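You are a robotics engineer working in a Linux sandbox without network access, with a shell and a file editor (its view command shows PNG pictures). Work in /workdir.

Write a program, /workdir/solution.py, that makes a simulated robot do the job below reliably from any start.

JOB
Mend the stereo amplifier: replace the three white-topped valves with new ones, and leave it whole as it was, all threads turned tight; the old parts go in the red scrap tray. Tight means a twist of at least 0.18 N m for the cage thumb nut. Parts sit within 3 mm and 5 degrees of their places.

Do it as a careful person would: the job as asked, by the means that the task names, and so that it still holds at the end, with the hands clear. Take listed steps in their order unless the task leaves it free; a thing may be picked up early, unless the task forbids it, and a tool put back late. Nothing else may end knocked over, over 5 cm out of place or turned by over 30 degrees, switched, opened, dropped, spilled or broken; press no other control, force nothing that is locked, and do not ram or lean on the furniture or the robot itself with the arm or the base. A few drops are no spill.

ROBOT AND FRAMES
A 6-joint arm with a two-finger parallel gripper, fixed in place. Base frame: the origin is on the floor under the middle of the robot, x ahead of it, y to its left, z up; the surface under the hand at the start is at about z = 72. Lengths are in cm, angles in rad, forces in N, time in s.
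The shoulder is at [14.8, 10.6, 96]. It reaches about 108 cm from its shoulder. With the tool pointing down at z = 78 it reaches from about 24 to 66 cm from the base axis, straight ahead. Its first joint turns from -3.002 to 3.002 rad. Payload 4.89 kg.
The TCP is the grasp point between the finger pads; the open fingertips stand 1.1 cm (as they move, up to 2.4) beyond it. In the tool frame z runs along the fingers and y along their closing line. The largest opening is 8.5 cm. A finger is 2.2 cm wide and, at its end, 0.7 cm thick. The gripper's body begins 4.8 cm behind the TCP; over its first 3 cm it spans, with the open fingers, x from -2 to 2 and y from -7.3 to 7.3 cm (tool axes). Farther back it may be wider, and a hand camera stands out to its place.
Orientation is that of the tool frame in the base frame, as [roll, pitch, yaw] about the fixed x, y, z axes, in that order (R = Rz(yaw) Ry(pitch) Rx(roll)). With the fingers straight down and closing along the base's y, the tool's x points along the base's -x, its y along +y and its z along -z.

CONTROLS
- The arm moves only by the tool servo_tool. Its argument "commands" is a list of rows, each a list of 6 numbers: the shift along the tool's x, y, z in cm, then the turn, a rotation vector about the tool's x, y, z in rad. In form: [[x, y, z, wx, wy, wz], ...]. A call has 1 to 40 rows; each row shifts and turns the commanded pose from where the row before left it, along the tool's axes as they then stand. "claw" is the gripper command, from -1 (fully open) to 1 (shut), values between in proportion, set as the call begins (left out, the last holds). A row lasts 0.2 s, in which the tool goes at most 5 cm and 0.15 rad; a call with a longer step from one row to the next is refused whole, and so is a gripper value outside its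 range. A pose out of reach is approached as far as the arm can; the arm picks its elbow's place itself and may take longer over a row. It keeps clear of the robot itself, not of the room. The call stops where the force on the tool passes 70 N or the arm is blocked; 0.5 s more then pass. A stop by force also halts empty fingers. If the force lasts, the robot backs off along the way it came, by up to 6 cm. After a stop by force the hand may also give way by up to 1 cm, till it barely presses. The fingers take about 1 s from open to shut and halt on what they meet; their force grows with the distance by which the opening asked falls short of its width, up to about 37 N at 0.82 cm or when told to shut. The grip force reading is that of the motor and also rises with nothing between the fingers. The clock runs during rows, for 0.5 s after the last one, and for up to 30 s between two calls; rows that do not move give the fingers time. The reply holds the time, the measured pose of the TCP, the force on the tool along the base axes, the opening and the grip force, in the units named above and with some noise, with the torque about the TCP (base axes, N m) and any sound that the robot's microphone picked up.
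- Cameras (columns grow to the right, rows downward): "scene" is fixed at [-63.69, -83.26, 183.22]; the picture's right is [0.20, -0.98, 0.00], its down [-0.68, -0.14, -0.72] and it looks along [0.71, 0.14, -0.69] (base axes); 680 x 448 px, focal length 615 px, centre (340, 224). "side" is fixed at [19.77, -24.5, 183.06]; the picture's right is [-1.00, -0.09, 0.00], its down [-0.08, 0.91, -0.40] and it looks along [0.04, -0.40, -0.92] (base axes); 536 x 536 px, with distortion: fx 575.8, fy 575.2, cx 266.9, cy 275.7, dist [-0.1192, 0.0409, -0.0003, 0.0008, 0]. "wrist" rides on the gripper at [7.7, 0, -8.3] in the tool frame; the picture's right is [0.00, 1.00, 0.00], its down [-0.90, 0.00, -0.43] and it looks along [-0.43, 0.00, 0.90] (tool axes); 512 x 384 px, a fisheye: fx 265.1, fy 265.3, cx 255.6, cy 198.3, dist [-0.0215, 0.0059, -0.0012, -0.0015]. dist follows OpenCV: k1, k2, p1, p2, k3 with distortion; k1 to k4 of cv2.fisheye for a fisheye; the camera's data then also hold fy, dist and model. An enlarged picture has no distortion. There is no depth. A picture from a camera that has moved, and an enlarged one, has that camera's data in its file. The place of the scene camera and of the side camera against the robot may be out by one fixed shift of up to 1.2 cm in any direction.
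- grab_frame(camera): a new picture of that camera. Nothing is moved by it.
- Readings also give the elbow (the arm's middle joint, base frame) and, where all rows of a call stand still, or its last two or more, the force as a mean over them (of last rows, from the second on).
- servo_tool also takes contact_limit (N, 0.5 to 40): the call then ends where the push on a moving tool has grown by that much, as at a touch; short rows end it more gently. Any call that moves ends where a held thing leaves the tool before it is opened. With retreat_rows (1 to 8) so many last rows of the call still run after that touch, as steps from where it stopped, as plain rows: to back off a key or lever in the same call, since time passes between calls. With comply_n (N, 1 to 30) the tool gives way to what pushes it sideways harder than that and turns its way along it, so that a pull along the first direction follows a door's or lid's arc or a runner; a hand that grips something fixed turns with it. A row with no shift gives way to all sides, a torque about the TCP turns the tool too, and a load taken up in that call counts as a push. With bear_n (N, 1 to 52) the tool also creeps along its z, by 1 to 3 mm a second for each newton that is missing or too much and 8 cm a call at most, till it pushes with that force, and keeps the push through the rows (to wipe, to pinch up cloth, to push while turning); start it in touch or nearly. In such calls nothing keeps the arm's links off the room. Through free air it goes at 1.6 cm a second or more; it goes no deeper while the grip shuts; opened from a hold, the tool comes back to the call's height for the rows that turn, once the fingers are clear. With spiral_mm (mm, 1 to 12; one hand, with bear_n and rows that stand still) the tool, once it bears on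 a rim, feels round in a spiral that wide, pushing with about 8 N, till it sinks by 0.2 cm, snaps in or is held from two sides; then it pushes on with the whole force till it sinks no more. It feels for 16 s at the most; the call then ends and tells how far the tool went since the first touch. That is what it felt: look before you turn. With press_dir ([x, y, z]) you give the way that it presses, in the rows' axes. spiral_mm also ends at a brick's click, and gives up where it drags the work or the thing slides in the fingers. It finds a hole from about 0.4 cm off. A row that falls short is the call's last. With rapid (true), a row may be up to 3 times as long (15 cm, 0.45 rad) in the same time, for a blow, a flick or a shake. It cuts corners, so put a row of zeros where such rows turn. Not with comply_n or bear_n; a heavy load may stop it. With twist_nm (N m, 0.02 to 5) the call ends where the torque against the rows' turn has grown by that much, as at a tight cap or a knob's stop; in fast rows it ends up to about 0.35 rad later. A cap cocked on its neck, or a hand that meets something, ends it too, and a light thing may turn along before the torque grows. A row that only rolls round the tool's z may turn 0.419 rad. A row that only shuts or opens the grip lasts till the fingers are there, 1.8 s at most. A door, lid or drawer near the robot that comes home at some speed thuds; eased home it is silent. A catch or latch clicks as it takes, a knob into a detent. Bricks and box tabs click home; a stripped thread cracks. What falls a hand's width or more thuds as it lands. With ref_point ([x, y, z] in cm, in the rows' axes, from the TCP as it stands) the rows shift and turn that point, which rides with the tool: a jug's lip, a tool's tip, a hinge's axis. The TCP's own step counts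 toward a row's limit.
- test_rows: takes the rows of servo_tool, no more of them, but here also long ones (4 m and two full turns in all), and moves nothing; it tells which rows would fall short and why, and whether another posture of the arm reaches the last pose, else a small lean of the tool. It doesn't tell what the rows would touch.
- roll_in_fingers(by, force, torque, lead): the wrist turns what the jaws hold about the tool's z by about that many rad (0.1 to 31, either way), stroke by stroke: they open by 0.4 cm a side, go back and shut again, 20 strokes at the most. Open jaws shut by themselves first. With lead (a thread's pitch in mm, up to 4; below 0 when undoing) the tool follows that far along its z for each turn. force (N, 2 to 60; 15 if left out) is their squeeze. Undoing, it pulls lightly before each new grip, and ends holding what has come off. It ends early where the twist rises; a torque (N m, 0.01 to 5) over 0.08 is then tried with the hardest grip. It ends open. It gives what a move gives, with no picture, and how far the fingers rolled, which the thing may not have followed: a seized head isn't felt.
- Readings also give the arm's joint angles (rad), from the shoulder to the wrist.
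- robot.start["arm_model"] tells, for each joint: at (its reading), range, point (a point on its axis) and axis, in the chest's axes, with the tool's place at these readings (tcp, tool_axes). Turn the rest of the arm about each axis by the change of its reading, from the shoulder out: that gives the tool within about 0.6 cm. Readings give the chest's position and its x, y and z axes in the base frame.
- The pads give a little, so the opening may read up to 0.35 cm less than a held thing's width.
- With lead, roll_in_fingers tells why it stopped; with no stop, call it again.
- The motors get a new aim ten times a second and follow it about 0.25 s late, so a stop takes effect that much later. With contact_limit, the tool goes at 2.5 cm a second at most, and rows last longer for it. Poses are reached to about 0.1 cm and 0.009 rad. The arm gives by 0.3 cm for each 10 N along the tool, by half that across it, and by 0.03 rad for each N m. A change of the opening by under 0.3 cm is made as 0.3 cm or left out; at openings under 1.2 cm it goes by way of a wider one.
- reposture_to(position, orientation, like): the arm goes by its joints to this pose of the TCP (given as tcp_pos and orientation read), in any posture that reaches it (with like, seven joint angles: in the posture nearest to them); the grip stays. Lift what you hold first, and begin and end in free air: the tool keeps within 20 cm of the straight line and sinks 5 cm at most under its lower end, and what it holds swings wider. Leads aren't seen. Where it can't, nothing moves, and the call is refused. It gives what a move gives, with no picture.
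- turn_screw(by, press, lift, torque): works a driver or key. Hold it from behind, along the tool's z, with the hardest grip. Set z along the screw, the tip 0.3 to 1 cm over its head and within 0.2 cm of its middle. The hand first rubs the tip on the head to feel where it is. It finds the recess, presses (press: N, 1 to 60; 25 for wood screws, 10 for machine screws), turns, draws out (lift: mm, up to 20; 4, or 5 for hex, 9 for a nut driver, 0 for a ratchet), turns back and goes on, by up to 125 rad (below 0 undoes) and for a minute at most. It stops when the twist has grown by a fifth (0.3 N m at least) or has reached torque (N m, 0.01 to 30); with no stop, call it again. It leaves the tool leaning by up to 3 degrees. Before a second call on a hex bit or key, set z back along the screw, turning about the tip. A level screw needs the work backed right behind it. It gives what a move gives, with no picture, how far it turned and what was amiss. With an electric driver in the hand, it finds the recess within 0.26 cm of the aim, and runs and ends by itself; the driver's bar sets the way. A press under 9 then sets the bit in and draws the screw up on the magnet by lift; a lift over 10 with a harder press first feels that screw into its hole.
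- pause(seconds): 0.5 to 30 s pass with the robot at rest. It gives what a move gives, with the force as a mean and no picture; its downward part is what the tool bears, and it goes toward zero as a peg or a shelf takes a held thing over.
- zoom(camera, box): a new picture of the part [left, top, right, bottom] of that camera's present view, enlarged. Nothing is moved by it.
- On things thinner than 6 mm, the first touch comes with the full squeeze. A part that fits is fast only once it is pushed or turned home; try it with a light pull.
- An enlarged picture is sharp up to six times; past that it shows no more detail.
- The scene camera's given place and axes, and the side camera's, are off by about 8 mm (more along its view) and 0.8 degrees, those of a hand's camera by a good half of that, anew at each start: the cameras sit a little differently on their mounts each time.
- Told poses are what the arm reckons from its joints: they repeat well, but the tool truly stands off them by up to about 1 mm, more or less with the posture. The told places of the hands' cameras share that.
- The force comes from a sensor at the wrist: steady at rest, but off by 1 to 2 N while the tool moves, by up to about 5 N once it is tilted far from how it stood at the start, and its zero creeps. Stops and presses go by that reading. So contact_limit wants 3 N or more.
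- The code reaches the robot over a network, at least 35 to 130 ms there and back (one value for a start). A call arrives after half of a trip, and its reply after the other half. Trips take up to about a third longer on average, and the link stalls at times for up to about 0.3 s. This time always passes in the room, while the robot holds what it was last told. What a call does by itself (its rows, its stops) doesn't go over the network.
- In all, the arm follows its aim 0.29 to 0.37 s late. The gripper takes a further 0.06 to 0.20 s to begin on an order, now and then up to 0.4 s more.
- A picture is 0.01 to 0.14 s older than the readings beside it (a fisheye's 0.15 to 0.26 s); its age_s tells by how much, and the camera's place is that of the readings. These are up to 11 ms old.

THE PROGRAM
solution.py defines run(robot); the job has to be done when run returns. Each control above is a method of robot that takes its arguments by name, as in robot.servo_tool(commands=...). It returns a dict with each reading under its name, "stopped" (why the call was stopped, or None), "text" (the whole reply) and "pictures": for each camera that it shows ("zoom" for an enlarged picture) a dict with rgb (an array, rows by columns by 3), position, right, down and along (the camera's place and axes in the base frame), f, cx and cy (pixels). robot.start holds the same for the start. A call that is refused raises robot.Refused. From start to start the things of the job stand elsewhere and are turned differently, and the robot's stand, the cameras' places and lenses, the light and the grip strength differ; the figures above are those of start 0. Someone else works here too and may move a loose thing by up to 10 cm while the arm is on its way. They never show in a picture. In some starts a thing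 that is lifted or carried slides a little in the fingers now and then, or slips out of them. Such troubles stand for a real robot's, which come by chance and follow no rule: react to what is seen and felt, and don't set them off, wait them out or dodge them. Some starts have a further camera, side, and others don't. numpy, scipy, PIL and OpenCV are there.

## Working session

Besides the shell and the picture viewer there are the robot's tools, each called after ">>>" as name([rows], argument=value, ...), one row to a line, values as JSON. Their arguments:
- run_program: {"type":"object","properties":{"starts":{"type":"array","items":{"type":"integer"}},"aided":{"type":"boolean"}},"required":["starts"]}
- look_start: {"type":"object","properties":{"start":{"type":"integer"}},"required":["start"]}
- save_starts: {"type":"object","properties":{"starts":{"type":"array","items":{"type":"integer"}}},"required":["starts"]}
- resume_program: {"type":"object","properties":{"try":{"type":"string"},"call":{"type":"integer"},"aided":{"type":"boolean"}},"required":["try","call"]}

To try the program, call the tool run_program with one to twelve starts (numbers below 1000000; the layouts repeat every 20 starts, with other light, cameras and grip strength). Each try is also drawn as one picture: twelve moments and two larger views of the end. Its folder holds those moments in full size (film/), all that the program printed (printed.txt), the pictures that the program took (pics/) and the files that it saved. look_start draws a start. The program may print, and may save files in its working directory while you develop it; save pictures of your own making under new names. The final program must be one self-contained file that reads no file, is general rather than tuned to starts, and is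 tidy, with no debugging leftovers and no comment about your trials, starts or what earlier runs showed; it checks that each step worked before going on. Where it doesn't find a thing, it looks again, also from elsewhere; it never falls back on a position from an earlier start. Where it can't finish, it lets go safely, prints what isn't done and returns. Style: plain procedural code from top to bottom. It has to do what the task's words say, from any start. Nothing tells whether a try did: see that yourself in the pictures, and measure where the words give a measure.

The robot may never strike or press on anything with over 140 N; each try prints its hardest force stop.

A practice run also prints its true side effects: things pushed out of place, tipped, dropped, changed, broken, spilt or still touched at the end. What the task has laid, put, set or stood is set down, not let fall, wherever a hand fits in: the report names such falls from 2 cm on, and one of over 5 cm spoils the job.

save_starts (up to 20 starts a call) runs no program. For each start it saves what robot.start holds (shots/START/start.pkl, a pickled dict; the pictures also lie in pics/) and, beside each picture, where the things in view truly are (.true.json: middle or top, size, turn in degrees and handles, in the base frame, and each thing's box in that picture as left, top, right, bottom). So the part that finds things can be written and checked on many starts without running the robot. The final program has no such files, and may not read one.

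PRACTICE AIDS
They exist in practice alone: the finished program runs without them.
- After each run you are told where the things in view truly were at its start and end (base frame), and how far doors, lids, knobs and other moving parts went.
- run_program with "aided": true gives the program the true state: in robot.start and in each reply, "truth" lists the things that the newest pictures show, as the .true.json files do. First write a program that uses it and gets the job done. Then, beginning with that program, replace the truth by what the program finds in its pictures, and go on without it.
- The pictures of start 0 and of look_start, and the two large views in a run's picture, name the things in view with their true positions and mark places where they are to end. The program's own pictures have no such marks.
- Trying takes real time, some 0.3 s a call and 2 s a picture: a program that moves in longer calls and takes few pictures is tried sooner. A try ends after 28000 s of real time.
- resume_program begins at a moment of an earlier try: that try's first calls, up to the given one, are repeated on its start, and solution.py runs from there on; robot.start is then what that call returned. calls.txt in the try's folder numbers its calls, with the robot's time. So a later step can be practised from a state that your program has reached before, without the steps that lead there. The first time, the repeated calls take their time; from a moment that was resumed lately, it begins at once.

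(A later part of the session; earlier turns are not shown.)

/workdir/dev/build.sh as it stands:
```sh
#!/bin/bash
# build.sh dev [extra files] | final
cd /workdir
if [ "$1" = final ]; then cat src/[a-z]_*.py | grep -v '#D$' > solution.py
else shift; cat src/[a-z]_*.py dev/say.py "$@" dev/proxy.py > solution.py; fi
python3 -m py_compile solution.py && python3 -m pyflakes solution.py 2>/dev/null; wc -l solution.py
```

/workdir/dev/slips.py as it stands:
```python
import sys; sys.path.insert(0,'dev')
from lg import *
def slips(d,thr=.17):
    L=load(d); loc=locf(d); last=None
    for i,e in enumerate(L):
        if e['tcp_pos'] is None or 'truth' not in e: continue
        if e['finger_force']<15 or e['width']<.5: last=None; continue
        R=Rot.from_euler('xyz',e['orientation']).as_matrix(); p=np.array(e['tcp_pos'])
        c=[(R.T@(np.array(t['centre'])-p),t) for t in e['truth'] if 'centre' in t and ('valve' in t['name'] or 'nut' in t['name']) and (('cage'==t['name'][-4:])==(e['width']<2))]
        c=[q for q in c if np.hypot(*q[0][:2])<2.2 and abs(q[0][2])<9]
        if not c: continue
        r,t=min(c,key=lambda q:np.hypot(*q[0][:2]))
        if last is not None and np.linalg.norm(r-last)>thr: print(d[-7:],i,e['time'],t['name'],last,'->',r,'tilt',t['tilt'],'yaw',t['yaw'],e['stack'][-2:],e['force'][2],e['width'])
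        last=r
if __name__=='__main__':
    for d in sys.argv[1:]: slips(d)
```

```bash
cd /workdir && cat src/c_motion.py
```

```text
# ---------------------------------------------------------------- moving the arm

def note(arm, reading):
    arm.update(reading=reading, place=np.array(reading['tcp_pos'], float),
               axes=Rotation.from_euler('xyz', reading['orientation']).as_matrix())


def arm_of(robot):
    """What is known of the arm: its measured and commanded pose, and its camera in the tool frame."""
    arm = dict(robot=robot, mount=np.zeros(6), held=None, refuge=None)
    note(arm, robot.start)
    picture = robot.start['pictures']['wrist']
    lens = {name: picture[name] @ arm['axes'] for name in ('right', 'down', 'along')}
    arm.update(aim=arm['place'], aim_axes=arm['axes'],
               lens=dict(picture, position=(picture['position'] - arm['place']) @ arm['axes'], **lens),
               pivot=np.add(robot.start['chest position'], robot.start['arm_model']['point'][0]))
    return arm


def downward(yaw):
    """The tool's axes with the fingers straight down and the camera on the side that yaw points to."""
    return turned(yaw) @ np.diag([1.0, -1.0, -1.0])


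def leaning(yaw, lean):
    """The same with the fingertips swung by lean towards the camera's side."""
    return downward(yaw) @ Rotation.from_euler('y', lean).as_matrix()


def levelled(axes):
    return downward(np.arctan2(axes[1, 0], axes[0, 0]))


def bearing(arm, place):
    return np.arctan2(place[1] - arm['pivot'][1], place[0] - arm['pivot'][0])


def wrapped(angle):
    return (angle + np.pi) % (2 * np.pi) - np.pi


def wrist(arm):
    return arm['reading']['joint angles'][-1]


def heard(arm, sound):
    return any(line.startswith('heard') and sound in line for line in arm['reading']['text'].splitlines())


def servo(arm, rows, **options):
    """Runs the rows and keeps track of the commanded pose. True if a touch or a twist ended them."""
    rows, begin = np.array(rows, float), arm['aim']
    note(arm, arm['robot'].servo_tool(commands=rows.tolist(), **options))
    for row in rows:
        arm['aim'] = arm['aim'] + arm['aim_axes'] @ row[:3]
        arm['aim_axes'] = arm['aim_axes'] @ Rotation.from_rotvec(row[3:]).as_matrix()
    stop = arm['reading']['stopped'] or ''
    if "row's line" in stop and not rows[:, 3:].sum(0).round(1).any():
        way = (arm['aim'] - begin) / max(np.linalg.norm(arm['aim'] - begin), 1e-6)
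        arm['aim'] = begin + way * ((arm['place'] - begin) @ way)
    elif stop:
        arm.update(aim=arm['place'], aim_axes=arm['axes'])
    if 'left the tool' in stop:
        arm['held'] = None
        raise Mishap('a part slipped out of the fingers')
    if stop and 'asked' not in stop and 'spiral_mm' not in options:
        raise Mishap('the arm was stopped')
    if 'out of reach' in arm['reading']['text']:
        arm.update(aim=arm['place'], aim_axes=arm['axes'])
        raise Mishap('a place is out of reach')
    return bool(stop)


def row_between(place, axes, goal, goal_axes):
    return np.r_[(goal - place) @ axes, Rotation.from_matrix(axes.T @ goal_axes).as_rotvec()]


def go(arm, place, axes=None, step=4.0, **options):
    """Moves straight to a pose, step cm a row, and comes to rest. True if a touch ended the move."""
    whole = row_between(arm['aim'], arm['aim_axes'], place, arm['aim_axes'] if axes is None else axes)
    count = int(np.ceil(max(np.linalg.norm(whole[:3]) / step, np.linalg.norm(whole[3:]) / 0.14, 1)))
    rows = [np.r_[whole[:3] @ Rotation.from_rotvec(whole[3:] * i / count).as_matrix(), whole[3:]] / count
            for i in range(count)] + [STILL] * 2
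    if any(servo(arm, rows[i:i + 40], **options) for i in range(0, len(rows), 40)):
        return True
    if np.linalg.norm(arm['reading']['force']) < 2:
        lean = Rotation.from_matrix(arm['axes'] @ arm['aim_axes'].T).as_rotvec()
        arm['aim'] = arm['place'] - np.clip(arm['place'] - arm['aim'], -0.07, 0.07)
        arm['aim_axes'] = Rotation.from_rotvec(-np.clip(lean, -0.0055, 0.0055)).as_matrix() @ arm['axes']
    return False


def roll(arm, angle, sink=0.0, **options):
    """Turns the tool about its own axis while it sinks by so much. True if a twist ended the turn."""
    count = max(int(np.ceil(abs(angle) / 0.4)), 1)
    return servo(arm, [[0, 0, sink / count, 0, 0, angle / count]] * count, **options)


def roll_needed(arm, place, axes):
    """The roll to make here, the way that the wrist allows, before moving on to a downward pose."""
    swing = wrapped(bearing(arm, place) - bearing(arm, arm['aim']))
    turn = row_between(arm['aim'], arm['aim_axes'], place, axes)[5]
    return np.clip(wrapped(wrist(arm) + swing + turn) - swing, -WRIST_END, WRIST_END) - wrist(arm)


def at_height(place, z):
    return np.r_[place[:2], z]


def rise(arm, z, **options):
    return z > arm['aim'][2] + 0.2 and go(arm, at_height(arm['aim'], z), **options)


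def travel(arm, place, axes, z=None):
    """Rises to the height z, passes over to a downward pose and comes down to it."""
    rise(arm, place[2] if z is None else z)
    angle = roll_needed(arm, place, axes)
    if abs(angle) > 0.7:
        roll(arm, angle)
    if z is not None and z > place[2] + 0.2:
        go(arm, at_height(place, z), axes)
    go(arm, place, axes)


def reachable(arm, poses):
    """Whether the arm can pass through these (place, axes) poses from where it is."""
    angle = roll_needed(arm, *poses[0])
    poses = [(arm['aim'], arm['aim_axes'] @ turned(angle))] + list(poses)
    rows = [[0, 0, 0, 0, 0, angle / 2]] * 2 + [row_between(*a, *b).tolist() for a, b in zip(poses, poses[1:])]
    return 'every row is in reach' in arm['robot'].test_rows(commands=np.array(rows, float).tolist())['text']


def swing_over(arm, place):
    """Turns the whole arm towards a place high over the bench and moves there. False if it cannot."""
    heading, pivot = bearing(arm, place), arm['pivot']
    angle = wrapped(heading - bearing(arm, arm['aim']))
    turns = [turned(part) for part in np.linspace(0, angle, int(abs(angle) / 0.1) + 2)[1:]]
    way = [(pivot + turn @ (arm['aim'] - pivot), turn @ arm['aim_axes']) for turn in turns]
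    way.append((place, downward(heading + np.pi)))
    if not reachable(arm, way):
        return False
    for pose in way:
        go(arm, *pose)
    return True


def lower(arm, z):
    """Sinks slowly to the height z through what should be free air."""
    if go(arm, at_height(arm['aim'], z), step=0.4, contact_limit=6):
        raise Mishap('something is in the way of the hand')


def feel_down(arm, z):
    """Creeps down till it touches, at most to the height z. True if it touched."""
    return go(arm, at_height(arm['aim'], z), step=0.1, contact_limit=4)


def feel_in(arm, push, width):
    """Bears down with the held part and feels round for its seat in a spiral."""
    servo(arm, [STILL] * 3, bear_n=push, spiral_mm=width)
    arm.update(aim=arm['place'], aim_axes=arm['axes'])
    say('spiral', arm['reading']['stopped'], heard(arm, 'snap'))  #D


def set_jaws(arm, opening):
    servo(arm, [STILL], claw=1 - 2 * opening / 8.5)
    arm.update(held=None, refuge=None)


def grip(arm, width):
    servo(arm, [STILL], claw=1)
    arm['held'] = width
    check_hold(arm)


def check_hold(arm):
    if abs(arm['reading']['width'] - arm['held']) > 0.4:
        arm['held'] = None
        raise Mishap('the fingers do not hold the part')


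def bring_over(arm, point, target):
    """Shifts the tool so that a point in its frame, as measured, stands right above target."""
    miss = at_height(target - arm['place'] - arm['axes'] @ point, 0)
    if np.linalg.norm(miss) > 0.05:
        go(arm, arm['aim'] + miss)


def clearance(place, axes, things):
    """How far the hand and its camera stay from these (pose, shape) things."""
    gaps = []
    for pose, shape in things:
        ends = np.array([box[:6] for box in shape], float).reshape(-1, 3, 2)
        points = within(pose, place + HAND[:, :3] @ axes.T)[:, None]
        gaps.append(np.min(np.linalg.norm(points - np.clip(points, ends[..., 0], ends[..., 1]), axis=-1) - HAND[:, 3:]))
    return min(gaps)


# ---------------------------------------------------------------- looking from the wrist

def look(arm):
    return view_of(arm['robot'].grab_frame(camera='wrist')['pictures']['wrist'], arm['mount'])


def look_closely(arm, point, half=2.6):
    """An enlarged view of so many cm round a point."""
    lens = arm['lens']
    sides = {name: arm['axes'] @ lens[name] for name in ('right', 'down', 'along')}
    view = view_of(dict(lens, position=arm['place'] + arm['axes'] @ lens['position'], **sides), arm['mount'])
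    size = int(np.clip(half * view['f'] / np.linalg.norm(point - view['eye']), 43, 150))
    u, v = np.clip(pixels(view, point), size, np.array(lens['rgb'].shape[1::-1]) - size).astype(int).tolist()
    picture = arm['robot'].zoom(camera='wrist', box=[u - size, v - size, u + size, v + size])['pictures']['zoom']
    return view_of(picture, arm['mount'])


def rings_seen(arm, rings, guess, reach, least=0.45):
    """The centre of such circles near guess, or None."""
    score, centre = find_rings(look_closely(arm, guess, reach + rings[0][0] + 0.6), rings, guess, reach)
    say('rings', rings[0], round(score, 2), (centre - guess).round(2), DBG.get('rings'))  #D
    return centre if score > least else None


def camera_over(arm, point, z, axes):
    """The place of the tool at height z from which its camera looks straight down on a point."""
    return at_height(point - axes[:, 0] * arm['lens']['position'][0], z)
```

```bash
cd /workdir && cat src/d_job.py
```

```text
# ---------------------------------------------------------------- finding the work

def across(pose):
    """Downward tool axes that close along a thing's x, with the camera at its front."""
    return downward(pose[3] - np.pi / 2)


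def along(pose):
    """Downward tool axes that close along a thing's y."""
    return downward(pose[3] + np.pi)


def amplifier_in(view):
    ahead = view['axes'][:, 2]
    return find_shape(view, CLOSED_AMPLIFIER, view['eye'] + ahead * (BENCH_Z - view['eye'][2]) / ahead[2], 50)[1]


def amplifier_guesses(arm):
    """Likely poses of the amplifier: from the first pictures, then from a sweep to both sides."""
    pictures, first = arm['robot'].start['pictures'], bearing(arm, arm['place'])
    for camera in ('scene', 'side', 'wrist'):
        if camera in pictures:
            yield amplifier_in(view_of(pictures[camera]))
    for swing in (0, 0.6, 1.2, -0.6, -1.2):
        if swing_over(arm, at_height(arm['pivot'] + turned(first + swing) @ [60, 0, 0], BENCH_Z + SURVEY)):
            yield amplifier_in(look(arm))


def measure_amplifier(arm, amp):
    """Sights both nuts from several sides, which also shows how the wrist camera sits, and feels the height."""
    travel(arm, at(amp, 0, 2, SURVEY), across(amp))
    nuts = np.array([at(amp, x, 0, NUT_SEAT) for x in STUD_X])
    views = [(look_closely(arm, nut, 4.5), index) for index, nut in enumerate(nuts)]
    scores, nuts = zip(*[find_rings(view, NUT_RINGS, nuts[index], 2.5, (-2, -1, 0, 1, 2)) for view, index in views])
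    say('far nuts', np.round(scores, 2))  #D
    eye = views[0][0]['eye']
    rays = (nuts - eye) / (eye - nuts)[:, 2:]
    nuts = eye + rays * np.ptp(STUD_X) / np.linalg.norm(rays[1] - rays[0])
    if min(scores) < 0.35 or abs(nuts[0, 2] - amp[2] - NUT_SEAT) > 4:
        return None
    for index, turns in enumerate(((0, 2, -1.7), (-1.7, 2, 0))):
        for turn in turns:
            axes, nut = turned(turn) @ across(amp), nuts[index]
            travel(arm, nut + 5.7 * UP if turn else camera_over(arm, nut, nut[2] + 7.7, axes), axes)
            views.append((look_closely(arm, nut, 3.2), index))
    set_jaws(arm, 0)
    for reach, heights in ((1.5, np.arange(-1.2, 1.3, 0.4)), (0.3, (0,))):
        sightings = []
        for view, index in views:
            view = view_of(view, arm['mount'])
            score, seen = find_rings(view, NUT_RINGS, nuts[index], reach, heights)
            say('cal', index, round(score, 2))  #D
            if score > 0.35:
                sightings.append((view, index, seen))
        if min(sum(index == i for _, index, _ in sightings) for i in (0, 1)) < 3:
            return None
        arm['mount'], nuts, miss = fit_mount(sightings, nuts)
    board = felt_height(arm, nuts[1], across(amp)) - STUD_TOP
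    arm['mount'], nuts, miss = fit_mount(sightings, nuts, board + NUT_SEAT)
    span = nuts[1] - nuts[0]
    say('mount', arm['mount'].round(3), 'miss', miss.round(3), 'span', np.linalg.norm(span).round(3), 'board', board)  #D
    if np.median(miss) > 0.06 or abs(np.linalg.norm(span) - np.ptp(STUD_X)) > 0.3:
        return None
    return np.r_[nuts.mean(0)[:2], board, np.arctan2(span[1], span[0])]


def felt_height(arm, top, axes):
    """The height at which the shut fingers touch a thing whose top should be here."""
    travel(arm, top + (SHUT_TIPS + 3.3) * UP, axes)
    lower(arm, top[2] + SHUT_TIPS + 1.5)
    if not feel_down(arm, top[2] + SHUT_TIPS - 1.5):
        raise Mishap('a thing is not where it was seen')
    return arm['place'][2] - SHUT_TIPS


def find_amplifier(arm):
    for guess in amplifier_guesses(arm):
        arm['mount'] = np.zeros(6)
        if swing_over(arm, guess[:3] + SURVEY * UP):
            score, rough = find_shape(look(arm), CLOSED_AMPLIFIER, guess[:3], 20)
            say('amp', round(score, 2), guess.round(2), rough.round(2))  #D
            amp = measure_amplifier(arm, rough) if score > 0.45 else None
            rise(arm, BENCH_Z + SURVEY)
            if amp is not None:
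                return amp
    raise Mishap('the amplifier was not found')


def views_of_board(arm, amp):
    """Views from above the amplifier and from as far to each side as the arm gets."""
    views = []
    for choices in ((0,), (20, 10), (-20, -10)):
        for x in choices:
            if reachable(arm, [(at(amp, x, 2, SURVEY), across(amp))]):
                travel(arm, at(amp, x, 2, SURVEY), across(amp))
                views.append(look(arm))
                break
    return views


def beside_amplifier(views, amp, shape, name):
    """The pose of a symmetric thing on the board to either side of the amplifier, from the first view that shows it."""
    for view in views:
        for side in (at(amp, -28, 3, 0), at(amp, 28, 3, 0)):
            score, pose = find_shape(view, shape, side, 13)
            say(name, round(score, 2), within(amp, pose[:3]).round(2))  #D
            if score > 0.5 and np.linalg.norm(pose[:3] - side) < 15:
                return np.r_[pose[:3], amp[3] + wrapped(2 * (pose[3] - amp[3])) / 2]
    raise Mishap(f'{name} was not found')


def bare_board(views, amp, grid):
    """Which points of the grid have the colour of the board in front of the amplifier."""
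    bare = np.zeros(grid.shape[:2], bool)
    strip = np.array([[at(amp, x, -9, 0) for x in range(-14, 15)]])
    for view in views:
        image = tones(view['rgb'])
        change = cv2.GaussianBlur(sample(view, image, grid), (0, 0), 0.7) - np.median(sample(view, image, strip)[0], 0)
        bare |= (np.hypot(change[..., 1], change[..., 2]) < 0.16) & (change[..., 0] > -0.6)
    return cv2.morphologyEx(bare.astype(np.uint8), cv2.MORPH_CLOSE, np.ones((3, 3)))


def free_place(arm, amp, grid, bare, things, half, wanted, axes):
    """The pose nearest to wanted, in easy reach, where so large a footprint lies on bare board, clear of things."""
    size = tuple(2 * int(h / 0.5) + 1 for h in half[::-1])
    places = grid[cv2.erode(bare, np.ones(size)) > 0]
    for pose, shape in things:
        corners = within(amp, np.array([at(pose, x, y, 0) for box in shape for x in box[:2] for y in box[2:4]]))
        local = within(amp, places)
        gap = np.abs(local - np.clip(local, corners.min(0), corners.max(0)))[:, :2]
        places = places[(gap > np.add(half, 1.5)).any(1)]
    while len(places):
        place = np.r_[places[np.linalg.norm(places - wanted, axis=1).argmin()], amp[3]]
        if reachable(arm, [(at(place, x, 0, z), axes) for x, z in ((0, CARRY_CAGE), (4, 5), (-4, 5))]):
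            say('place', within(amp, place[:3]).round(1))  #D
            return place
        places = places[np.linalg.norm(places - place[:3], axis=1) > 4]
    raise Mishap('there is no room to put the parts down')


def survey_bench(arm, bench):
    """Finds the amplifier, the tray and the new valves, and picks places to put the cage and the nuts down."""
    amp = bench['amp'] = find_amplifier(arm)
    views = views_of_board(arm, amp)
    tray = beside_amplifier(views, amp, TRAY, 'the scrap tray')
    holder = beside_amplifier(views, amp, HOLDER, 'the holder with the new valves')
    grid = level_grid(amp[:3], 48, 0.5, turned(amp[3]))
    bare = bare_board(views, amp, grid)
    cv2.imwrite('bare.png', bare[::-1] * 255)  #D
    things = [(amp, AMPLIFIER + CONTROLS), (tray, TRAY), (holder, HOLDER)]
    side = -np.sign(within(amp, tray[:3])[0])
    cage_park = free_place(arm, amp, grid, bare, things, (12.2, 4.5), at(amp, 29 * side, -5, 0), along(amp))
    things.append((cage_park, CAGE))
    nut_parks = []
    for x in STUD_X:
        nut_parks.append(free_place(arm, amp, grid, bare, things, (4.5, 2), at(amp, x / 2, -9, 0), across(amp)))
        things.append((nut_parks[-1], NUT))
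    bench.update(tray=tray, holder=holder, lanes=list(TRAY_LANES), spares=list(HOLDER_X), cage_park=cage_park,
                 cage=amp + [0, 0, DECK, 0], nut_parks=nut_parks, nuts=[at(amp, x, 0, NUT_SEAT - NUT_HEIGHT) for x in STUD_X])
    pickle.dump((arm['mount'], bench), open('bench.pkl', 'wb'))  #D


# ---------------------------------------------------------------- setting down

def set_down(arm, place, axes, z):
    """Carries the held part at the height z to a pose of the tool, lowers it till it stands and lets go."""
    arm['refuge'] = None
    travel(arm, place + 4 * UP, axes, z)
    check_hold(arm)
    lower(arm, place[2] + 1.2)
    if not feel_down(arm, place[2] - 1):
        raise Mishap('there is nothing to stand on')
    set_jaws(arm, arm['held'] + 1.5)
    rise(arm, z)


def let_go(arm, bench):
    """Sets down whatever is still in the fingers at its refuge, and takes the hand clear."""
    if arm['held'] and arm['refuge']:
        set_down(arm, *arm['refuge'])
    set_jaws(arm, min(arm['reading']['width'] + 1.5, 8.5))
    rise(arm, (bench['amp'][2] if 'amp' in bench else BENCH_Z) + CARRY_NUT + 2)
    if 'amp' in bench:
        go(arm, at(bench['amp'], 0, 0, CARRY_CAGE), levelled(arm['aim_axes']))


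# ---------------------------------------------------------------- loose nuts

def nut_guesses(arm, bench, index):
    """Likely tops of a loose nut: where it was left, then all that is round and of its size on the bench."""
    amp, left = bench['amp'], bench['nuts'][index] + NUT_HEIGHT * UP
    nearest = np.clip(within(amp, left)[0], -24, 24)
    for x in (nearest, *sorted((-24, -8, 8, 24), key=lambda x: abs(x - nearest))):
        above = at(amp, x, 3, CARRY_CAGE)
        if reachable(arm, [(above, across(amp))]):
            travel(arm, above, across(amp))
            yield left
            tiles = level_grid(at(amp, x, 0, NUT_HEIGHT), 16, 8, turned(amp[3]))[1:].reshape(-1, 3)
            for tile in tiles[np.linalg.norm((tiles - left)[:, :2], axis=1).argsort()]:
                score, guess = find_rings(look_closely(arm, tile, 7.5), NUT_RINGS, tile, 5.5, LEDGES)
                say('tile', within(amp, tile).round(), round(score, 2), within(amp, guess).round(1))  #D
                if score > 0.45:
                    yield guess


def find_nut(arm, bench, index):
    """The point that a loose nut lies on, and whether it lies upside down."""
    amp, nuts = bench['amp'], bench['nuts']
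    for guess in nut_guesses(arm, bench, index):
        view = look_closely(arm, guess, 3.5)
        score, top = find_rings(view, OVERTURNED_RINGS, guess, 1.5)
        overturned = score > 0.5
        say('overturned', round(score, 2))  #D
        if not overturned:
            score, top = find_rings(view, NUT_RINGS, guess, 1.5)
        say('nut', round(score, 2), within(amp, top).round(2))  #D
        if score > 0.5 and min(np.linalg.norm(top - at(amp, x, 0, NUT_SEAT)) for x in STUD_X) > 1.5:
            if np.linalg.norm(top - NUT_HEIGHT * UP - nuts[1 - index]) < 1.5:
                nuts[1 - index] = nuts[index]
            nuts[index] = top - NUT_HEIGHT * UP
            return nuts[index], overturned
    raise Mishap('a nut was not found')


def pinch_pose(point, yaw, lean):
    """The pose in which leaning fingers flank a nut that lies on this point, their tips just clear."""
    axes = leaning(yaw, lean)
    return point + (0.2 + 1.05 * np.cos(lean) + 1.1 * abs(np.sin(lean))) * UP - 1.25 * axes[:, 2], axes


def room_at_nut(arm, bench, index, choices):
    """The first of these (yaw, lean, ...) with which the hand has room at a nut and the arm gets there."""
    amp, point = bench['amp'], bench['nuts'][index]
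    things = [(amp, CLOSED_AMPLIFIER + CONTROLS), (bench['tray'], TRAY), (bench['holder'], HOLDER),
              (np.r_[bench['nuts'][1 - index], 0], NUT)]
    for yaw, *leans in choices:
        poses = [pinch_pose(point, yaw, lean) for lean in leans]
        above = [(at_height(poses[0][0], amp[2] + CARRY_NUT), axes) for axes in (downward(yaw), poses[0][1])]
        if min(clearance(*pose, things) for pose in poses) > 0.2 and reachable(arm, above + poses):
            say('room', round(wrapped(yaw - amp[3]), 2), np.round(leans, 2))  #D
            return yaw, leans[0]
    raise Mishap('there is no room for the hand at a nut')


def pinch_nut(arm, point, rings, yaw, lean, z):
    """Comes down from the height z, looks once more from close by, and grips a loose nut."""
    place, axes = pinch_pose(point, yaw, lean)
    set_jaws(arm, NUT_WIDTH + 1.5)
    travel(arm, at_height(place, z), downward(yaw))
    go(arm, place + 13 * UP, axes)
    lower(arm, place[2] + 3.4)
    top = rings_seen(arm, rings, point + NUT_HEIGHT * UP, 1, 0.35)
    if top is None:
        raise Mishap('a nut has moved')
    bring_over(arm, (point - place) @ axes, top)
    lower(arm, place[2])
    grip(arm, NUT_WIDTH)


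def turn_nut_over(arm, bench, index):
    """Gives a nut two quarter turns about the closing line; in between it stands on its rim."""
    point, back, forth = bench['nuts'][index], np.radians(-35), np.radians(55)
    yaws = [bearing(arm, point) + turn for turn in sorted(np.arange(-8, 9) / 4, key=abs)]
    yaw, _ = room_at_nut(arm, bench, index, [(yaw, back, forth) for yaw in yaws])
    pinch_nut(arm, point, OVERTURNED_RINGS, yaw, back, bench['amp'][2] + CARRY_NUT)
    for on_rim in (True, False):
        place, axes = pinch_pose(point, yaw, forth)
        rise(arm, arm['aim'][2] + 1.5)
        go(arm, place + 1.5 * UP, axes)
        feel_down(arm, place[2] - 0.5)
        set_jaws(arm, NUT_WIDTH + (0.5 if on_rim else 1.5))
        if on_rim:
            point = point + turned(yaw) @ [1.7, 0, 0]
            place, axes = pinch_pose(point, yaw, back)
            rise(arm, arm['aim'][2] + 0.7)
            go(arm, place + 0.7 * UP, axes)
            lower(arm, place[2])
            grip(arm, NUT_WIDTH)
    bench['nuts'][index] = point
    rise(arm, bench['amp'][2] + CARRY_NUT)


def take_nut(arm, bench, index):
    """Picks a loose nut up; one that is cramped or upside down is first put right where there is room."""
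    amp, z, room = bench['amp'], bench['amp'][2] + CARRY_NUT, bench['cage_park'][:3]
    choices = [(amp[3] - np.pi / 2 + turn, lean) for lean in np.radians([0, -15, 15, -25, 25, -35, 40])
               for turn in sorted(np.arange(-12, 13) / 4, key=abs)]
    for _ in range(4):
        point, overturned = find_nut(arm, bench, index)
        if overturned and np.linalg.norm(point - room) < 4:
            turn_nut_over(arm, bench, index)
        else:
            yaw, lean = room_at_nut(arm, bench, index, choices)
            pinch_nut(arm, point, OVERTURNED_RINGS if overturned else NUT_RINGS, yaw, lean, z)
            if not overturned and not lean:
                arm['refuge'] = (arm['place'], downward(yaw), z)
                return
            bench['nuts'][index] = room
            set_down(arm, *pinch_pose(room, yaw, lean), z)
        go(arm, arm['aim'], levelled(arm['aim_axes']))
    raise Mishap('a nut cannot be put the right way up')


# ---------------------------------------------------------------- nuts on their studs

def grip_nut_on_stud(arm, amp, seat, height):
    """Looks for a nut that stands so high over its seat, and grips it. False if the stud is bare."""
< truncated lines 310-344 >
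...STUD_X[index], 0, NUT_SEAT)
    if grip_nut_on_stud(arm, amp, seat, 0):
        unscrew(arm, seat[2] + NUT_GRIP)
    else:
        take_nut(arm, bench, index)
    bench['nuts'][index] = park[:3]
    set_down(arm, at(park, 0, 0, NUT_HEIGHT + NUT_GRIP), across(amp), amp[2] + CARRY_NUT)


def start_thread(arm, seat, in_hand, axes):
    """Sets the held nut on its stud and gives it a first turn, till a light pull shows that the thread has it."""
    start = seat[2] + NUT_GRIP + RISE * THREAD
    for width in (4, 6, 8, 6):
        travel(arm, at_height(seat, start + 2.5), axes)
        bring_over(arm, in_hand, seat)
        feel_down(arm, start - 0.7)
        say('nut touch', round(arm['place'][2] - start, 2))  #D
        feel_in(arm, 10, width)
        roll(arm, 0.8, 0.1)
        if threaded(arm):
            return
    raise Mishap('a nut does not take to its thread')


def tighten(arm):
    """Turns on in small steps, well into the rise of the twist. True if the nut has borne enough of it."""
    rest, twists = np.clip(arm['reading']['torque'][2], -0.03, 0.03), []
    for step in range(28):
        servo(arm, [[0, 0, 0, 0, 0, 0.05], STILL, STILL])
        twists.append(arm['reading']['torque'][2] - rest)
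        firm = np.flatnonzero(np.array(twists) > TIGHT)
        loose = step >= 7 and max(twists) < 0.08
        if loose or sum(twists[-3:]) > 3 * 2 * TIGHT or (len(firm) >= 3 and step >= firm[0] + 8):
            break
    say('tighten', rest, np.round(twists, 2).tolist())  #D
    return np.mean(sorted(twists)[-3:]) > 1.25 * TIGHT


def screw_down(arm, seat):
    """Runs a started nut down stroke by stroke till it is seated, and tightens it."""
    left, seated = THREAD - 0.8, False
    for _ in range(16):
        set_jaws(arm, NUT_WIDTH + 1)
        roll(arm, -WRIST_END - wrist(arm))
        go(arm, seat + (NUT_GRIP + RISE * max(left, 0)) * UP, levelled(arm['aim_axes']))
        grip(arm, NUT_WIDTH)
        begin = wrist(arm)
        if seated and tighten(arm):
            return
        seated = roll(arm, WRIST_END - wrist(arm), RISE * np.clip(left, 0, STROKE), twist_nm=0.15)
        left -= wrist(arm) - begin
        seated = seated or left < -1
        say('stroke', seated, round(left, 2), arm['reading']['torque'][2])  #D
    raise Mishap('a nut does not get tight')


def fit_nut(arm, bench, index):
    amp = bench['amp']
    seat, in_hand = at(amp, STUD_X[index], 0, NUT_SEAT), (NUT_GRIP + NUT_HEIGHT) * UP
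    if not grip_nut_on_stud(arm, amp, seat, RISE * THREAD):
        take_nut(arm, bench, index)
        top = rings_seen(arm, NUT_RINGS, arm['place'] - NUT_GRIP * UP, 0.6)
        if top is None or np.linalg.norm((top - arm['place'])[:2]) > 0.25:
            raise Mishap('a nut sits askew in the fingers')
        in_hand = (top - NUT_HEIGHT * UP - arm['place']) @ arm['axes'] * [1, 0, 1]
        say('nut in hand', in_hand.round(2))  #D
        travel(arm, at_height(seat, amp[2] + CARRY_NUT), across(amp))
        check_hold(arm)
        start_thread(arm, seat, in_hand, across(amp))
    elif not threaded(arm):
        start_thread(arm, seat, in_hand, across(amp))
    screw_down(arm, seat)
    set_jaws(arm, NUT_WIDTH + 1.5)
    rise(arm, amp[2] + CARRY_NUT)


# ---------------------------------------------------------------- the cage

def holes_of(cage):
    return [at(cage, x, 0, CAGE_PLATE) for x in STUD_X]


def cage_guesses(arm, bench):
    """Likely poses of the cage: where it was left, where its shape shows on the board, and on the amplifier."""
    amp, park = bench['amp'], bench['cage_park']
    yield bench['cage']
    for x, y, reach in ((0, 7, 13), (8, 12, 25), (-8, 2, 25)):
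        if reachable(arm, [(at(park, x, y, SURVEY), across(amp))]):
            travel(arm, at(park, x, y, SURVEY), across(amp))
            score, cage = find_shape(look(arm), CAGE, park[:3], reach, park[3] + np.arange(-6, 6) * np.pi / 12)
            say('cage', round(score, 2), within(amp, cage[:3]).round(2), round(cage[3] - amp[3], 3))  #D
            if score > 0.45:
                yield cage
    yield amp + [0, 0, DECK, 0]


def find_cage(arm, bench):
    """The pose of the cage, measured by its two holes."""
    for cage in cage_guesses(arm, bench):
        holes = []
        for hole in holes_of(cage):
            travel(arm, camera_over(arm, hole, bench['amp'][2] + CARRY_NUT + 1, across(cage)), across(cage))
            holes.append(rings_seen(arm, HOLE_RINGS, hole, 1.6))
        if all(hole is not None for hole in holes):
            span = holes[1] - holes[0]
            if abs(np.linalg.norm(span) - np.ptp(STUD_X)) < 0.4:
                return np.r_[np.mean(holes, 0)[:2], cage[2], np.arctan2(span[1], span[0])]
    raise Mishap('the cage was not found')


def take_cage(arm, bench):
    """Finds the cage and lifts it by its handle; gives the middle of its top plate in the tool frame."""
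    amp, park, z = bench['amp'], bench['cage_park'], bench['amp'][2] + CARRY_CAGE
    cage = bench['cage'] = find_cage(arm, bench)
    handle = at(cage, 0, 0, CAGE_TOP + CAGE_GRIP)
    set_jaws(arm, HANDLE_WIDTH + 3)
    travel(arm, at_height(handle, z), along(cage))
    lower(arm, handle[2] + 4)
    if cage[2] < amp[2] + 1 and rings_seen(arm, HOLE_RINGS, holes_of(cage)[0], 0.5) is None:
        raise Mishap('the cage has moved')
    lower(arm, handle[2])
    grip(arm, HANDLE_WIDTH)
    plate = (at(cage, 0, 0, CAGE_PLATE) - arm['place']) @ arm['axes'] * [1, 0, 1]
    if rise(arm, z, step=0.5, contact_limit=10):
        go(arm, at_height(arm['aim'], handle[2]), step=0.5)
        raise Mishap('the cage is caught')
    check_hold(arm)
    bench['cage'], arm['refuge'] = park, (at(park, 0, 0, CAGE_TOP + CAGE_GRIP), along(amp), z)
    return plate


def remove_cage(arm, bench):
    take_cage(arm, bench)
    set_down(arm, *arm['refuge'])


def fit_cage(arm, bench):
    amp, plate = bench['amp'], take_cage(arm, bench)
    top = at(amp, 0, 0, DECK + CAGE_TOP)
    home = top + CAGE_GRIP * UP
    go(arm, at_height(home, arm['aim'][2]), along(amp), step=2)
    check_hold(arm)
    lower(arm, home[2] + 3.2)
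    bring_over(arm, plate, home)
    feel_down(arm, home[2] - 0.7)
    say('cage touch', round(arm['place'][2] - home[2], 2))  #D
    if arm['place'][2] > home[2] + 1:
        feel_in(arm, 10, 8)
        feel_down(arm, home[2] - 0.7)
    if arm['place'][2] > home[2] + 1:
        raise Mishap('the cage does not go over the studs')
    bench['cage'] = amp + [0, 0, DECK, 0]
    set_jaws(arm, HANDLE_WIDTH + 2.5)
    rise(arm, top[2] + SHUT_TIPS + 3.3)
    set_jaws(arm, 0)
    if felt_height(arm, top, along(amp)) > top[2] + 0.3:
        raise Mishap('the cage does not sit on the deck')
    say('cage top', round(arm['place'][2] - SHUT_TIPS - top[2], 2))  #D
    rise(arm, amp[2] + CARRY_NUT + 2)


# ---------------------------------------------------------------- the old valves

def valve_top(amp, x):
    return at(amp, x, 0, VALVE_IN_SOCKET + VALVE_LENGTH)


def white_topped(arm, amp, x):
    """Whether the top of the valve in a socket is about as bright as the deck beside it."""
    top = valve_top(amp, x)
    travel(arm, camera_over(arm, top, amp[2] + CARRY_NUT + 2, along(amp)), along(amp))
    view = look_closely(arm, top, 3.5)
    brightness = tones(view['rgb'])[..., 0].copy()
    cap, deck = (np.median(sample(view, brightness, level_grid(centre, 0.5, 0.1)))
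                 for centre in (top - 0.3 * UP, at(amp, x, -3.2, DECK)))
    say('white', x, round(cap - deck, 2))  #D
    return cap - deck > -0.2


def find_worn_valves(arm, bench):
    bench['worn'] = [x for x in SOCKET_X if white_topped(arm, bench['amp'], x)]
    if len(bench['worn']) != 3:
        raise Mishap('there are not three white-topped valves')


def lift_valve(arm, top, axes, z):
    """Draws an upright valve up to the height z; gives its foot in the tool frame."""
    set_jaws(arm, VALVE_WIDTH + 1.8)
    travel(arm, top + 4 * UP, axes, z)
    bring_over(arm, 4 * UP, top)
    lower(arm, top[2] + VALVE_GRIP)
    grip(arm, VALVE_WIDTH)
    foot = (top - VALVE_LENGTH * UP - arm['place']) @ arm['axes'] * [1, 0, 1]
    rise(arm, top[2] + 1.5, step=0.2)
    rise(arm, z)
    check_hold(arm)
    return foot


def way_into_tray(arm, tray, lane, z):
    """Poses that bring the held valve into a lane of the tray, lying as flat as the arm can make it."""
    yaw = tray[3] + np.pi / 2
    for lean in np.radians([57, 50, 42, 34, 26, 15]):
        axes = leaning(yaw, lean)
        place = at(tray, lane, 4, TRAY_FLOOR + 0.8 * np.sin(lean)) - (VALVE_LENGTH + VALVE_GRIP) * axes[:, 2]
        for share in (1, 0.4):
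            way = [(at_height(arm['aim'], z), downward(yaw)), (at_height(place, z), leaning(yaw, lean * share)),
                   (place + 5 * UP, axes), (place, axes)]
            if reachable(arm, way + [(place - 3 * axes[:, 2] + 2 * UP, axes)]):
                say('lean', np.degrees(lean), share)  #D
                return way
    raise Mishap('the scrap tray is out of reach')


def tray_in_place(arm, tray):
    """Whether the view down into the tray shows red within its rim and none round it."""
    view = look(arm)
    red = (tones(view['rgb'])[..., 1] > 1).astype(np.float32)
    inside, outside = (sample(view, red, np.array([
        [at(tray, x, 5.9 + margin, TRAY_RIM) for x in range(-7, 8)] +
        [at(tray, side * (8.4 + margin), y / 2, TRAY_RIM) for side in (-1, 1) for y in range(-4, 8)]])).mean()
        for margin in (-1.4, 1.6))
    say('tray', round(inside, 2), round(outside, 2))  #D
    return inside - 3 * outside > 0.4


def scrap_valve(arm, bench, x):
    amp, z = bench['amp'], bench['amp'][2] + CARRY_VALVE
    if not white_topped(arm, amp, x):
        return
    lift_valve(arm, valve_top(amp, x), along(amp), z)
    arm['refuge'] = (valve_top(amp, x) + VALVE_GRIP * UP, along(amp), z)
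    for looks_left in (2, 1, 0):
        start, above, hover, lying = way_into_tray(arm, bench['tray'], bench['lanes'][0], z)
        travel(arm, *start)
        go(arm, *above)
        go(arm, *hover, step=2)
        if not looks_left or tray_in_place(arm, bench['tray']):
            break
        go(arm, *above)
        go(arm, at(amp, within(amp, bench['tray'][:3])[0] / 2, 0, CARRY_VALVE), start[1])
        bench['tray'] = beside_amplifier([look(arm)], amp, TRAY, 'the scrap tray')
    check_hold(arm)
    arm['refuge'] = None
    feel_down(arm, lying[0][2] - 1)
    say('lay touch', round(arm['place'][2] - lying[0][2], 2))  #D
    servo(arm, [STILL] * 3, claw=1 - 2 * (VALVE_WIDTH + 1.2) / 8.5)
    arm['held'] = None
    bench['lanes'].pop(0)
    go(arm, arm['aim'] - 3 * arm['axes'][:, 2] + 2 * UP)
    go(arm, hover[0] + 2 * UP, hover[1])
    pickle.dump((look(arm), bench), open('lay%d.pkl' % len(bench['lanes']), 'wb'))  #D
    go(arm, *above)
    go(arm, *start)


# ---------------------------------------------------------------- the new valves

def find_new_valve(arm, bench, x):
    """The top of a new valve for this socket: one that stands loose in it, or else one in the holder."""
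    amp, holder = bench['amp'], bench['holder']
    travel(arm, camera_over(arm, valve_top(amp, x), amp[2] + CARRY_NUT + 2, along(amp)), along(amp))
    if rings_seen(arm, SOCKET_RINGS, at(amp, x, 0, SOCKET_TOP), 0.5, 0.7) is None:
        top = rings_seen(arm, VALVE_RINGS, valve_top(amp, x) + 0.5 * UP, 1)
        if top is None:
            raise Mishap('a socket is not free')
        return top
    for spare in sorted(HOLDER_X[::-1], key=lambda spare: spare not in bench['spares']):
        top = at(holder, spare, 0, VALVE_IN_HOLDER + VALVE_LENGTH)
        travel(arm, camera_over(arm, top, amp[2] + CARRY_NUT - 2, along(holder)), along(holder), amp[2] + CARRY_NUT)
        top = rings_seen(arm, VALVE_RINGS, top, 1)
        if top is not None:
            bench['spares'] = [other for other in bench['spares'] if other != spare]
            return top
    raise Mishap('a new valve was not found')


def push_home(arm, depth):
    """Pushes the held valve down in small steps. True if it snapped into its socket."""
    for _ in range(round(depth / 0.2)):
        servo(arm, [[0, 0, 0.1, 0, 0, 0]] * 2 + [STILL] * 2)
        say('push', arm['reading']['force'][2], heard(arm, 'snap'))  #D
        if heard(arm, 'snap'):
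            return True
    return False


def fit_valve(arm, bench, x):
    amp, z = bench['amp'], bench['amp'][2] + CARRY_VALVE
    top, home = find_new_valve(arm, bench, x), valve_top(amp, x) + VALVE_GRIP * UP
    foot = lift_valve(arm, top, along(amp), z)
    arm['refuge'] = (top + VALVE_GRIP * UP, along(amp), z)
    travel(arm, home + 6 * UP, along(amp), z)
    check_hold(arm)
    lower(arm, home[2] + 2.5)
    for depth, spiral in ((1.0, 0), (1.4, 0), (1.0, 4), (1.4, 8)):
        bring_over(arm, foot, home)
        feel_down(arm, home[2])
        say('valve touch', round(arm['place'][2] - home[2], 2), foot.round(2))  #D
        if spiral:
            feel_in(arm, 26, spiral)
        if heard(arm, 'snap') or push_home(arm, depth):
            break
        go(arm, arm['place'] + 1.2 * UP, along(amp), step=0.3)
    else:
        raise Mishap('a new valve does not go into its socket')
    set_jaws(arm, VALVE_WIDTH + 1.8)
    rise(arm, amp[2] + CARRY_NUT)


# ---------------------------------------------------------------- the job

def persist(arm, bench, step, *which):
    """Does a step; after a mishap it lets go, and starts the step afresh by looking."""
    for attempt in range(5):
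        try:
            if attempt:
                let_go(arm, bench)
            say('STEP', step.__name__, which, arm['reading']['time'])  #D
            return step(arm, bench, *which)
        except Mishap as mishap:
            say('MISHAP', mishap, arm['reading']['stopped']); print('mishap', step.__name__, which, mishap)  #D
            last = mishap
    raise last


def run(robot):
    arm, bench = arm_of(robot), {}
    to_do = ['opening the amplifier', 'scrapping the old valves', 'fitting the new valves', 'closing the amplifier']
    try:
        persist(arm, bench, survey_bench)
        for index in (0, 1):
            persist(arm, bench, remove_nut, index)
        persist(arm, bench, remove_cage)
        to_do.pop(0)
        persist(arm, bench, find_worn_valves)
        for x in bench['worn']:
            persist(arm, bench, scrap_valve, x)
        to_do.pop(0)
        for x in bench['worn'][::-1]:
            persist(arm, bench, fit_valve, x)
        to_do.pop(0)
        persist(arm, bench, fit_cage)
        for index in (0, 1):
            persist(arm, bench, fit_nut, index)
        rise(arm, bench['amp'][2] + CARRY_CAGE)
        print('The three valves are replaced and the amplifier is closed.')
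    except (Mishap, robot.Refused) as mishap:
        print(f'Stopped because {mishap}. Not done: {", ".join(to_do)}.')
        try:
            let_go(arm, bench)
        except (Mishap, robot.Refused) as mishap:
            print(f'The hand could not be taken clear: {mishap}.')
```

```bash
cd /workdir && sed -n 305,348p src/d_job.py && cat dev/sum.py && dev/build.sh dev && ls runs | tail -20
```

```text
# ---------------------------------------------------------------- nuts on their studs

def grip_nut_on_stud(arm, amp, seat, height):
    """Looks for a nut that stands so high over its seat, and grips it. False if the stud is bare."""
    set_jaws(arm, NUT_WIDTH + 1.5)
    travel(arm, seat + 5 * UP, across(amp), amp[2] + CARRY_NUT)
    if rings_seen(arm, NUT_RINGS[:1], seat + height * UP, 0.8) is None:
        return False
    roll(arm, WRIST_END - wrist(arm))
    lower(arm, seat[2] + NUT_GRIP + height)
    bring_over(arm, np.zeros(3), seat)
    grip(arm, NUT_WIDTH)
    return True


def threaded(arm):
    """Pulls lightly at the held nut; if the thread holds, comes back."""
    place = arm['aim']
    holds = go(arm, place + 0.7 * UP, step=0.1, contact_limit=6)
    if holds:
        go(arm, place)
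    return holds


def unscrew(arm, z):
    """Undoes the nut in the fingers stroke by stroke, and ends with it loose in them."""
    for stroke in range(1, 12):
        roll(arm, -STROKE, -RISE * STROKE)
        if stroke >= 6 and not threaded(arm) and not rise(arm, z + 4, step=0.4, contact_limit=8):
            return
        set_jaws(arm, NUT_WIDTH + 1)
        roll(arm, STROKE, arm['aim'][2] - z)
        grip(arm, NUT_WIDTH)
    raise Mishap('a nut does not come off')


def remove_nut(arm, bench, index):
    amp, park = bench['amp'], bench['nut_parks'][index]
    seat = at(amp, STUD_X[index], 0, NUT_SEAT)
    if grip_nut_on_stud(arm, amp, seat, 0):
        unscrew(arm, seat[2] + NUT_GRIP)
    else:
        take_nut(arm, bench, index)
import sys,glob,re; sys.path.insert(0,'/workdir/dev')
from lg import *
from slips import slips
for d in sorted(glob.glob(f'/workdir/runs/{sys.argv[1]}_start*'),key=lambda d:int(d.split('start')[-1])):
    t=open(d+'/dbg.txt').read()
    g=lambda k:re.findall(k,t)
    ti=[eval(x) for x in g(r'tighten \S+ (\[.*\])')]
    print(d.split('_')[-1],'nut',g(r'nut touch (\S+)'),'cage',g(r'cage touch (\S+)'),'valve',g(r'valve touch (\S+)'),'lean',[round(float(x)) for x in g(r'lean (\S+)')],'tight',[(len(x),float(np.mean(sorted(x)[-3:]).round(2))) for x in ti],'minring',min(map(float,g(r'rings \(.*?\) (\S+)')),default=None))
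    if len(sys.argv)>2: slips(d,.22)
1225 solution.py
013_start13
013_start4
013_start6
014_start0
015_start0
016_start21
016_start22
016_start23
016_start25
016_start27
016_start28
016_start31
016_start32
016_start35
016_start37
016_start38
016_start39
017_start22
018_start37
019_start37
```

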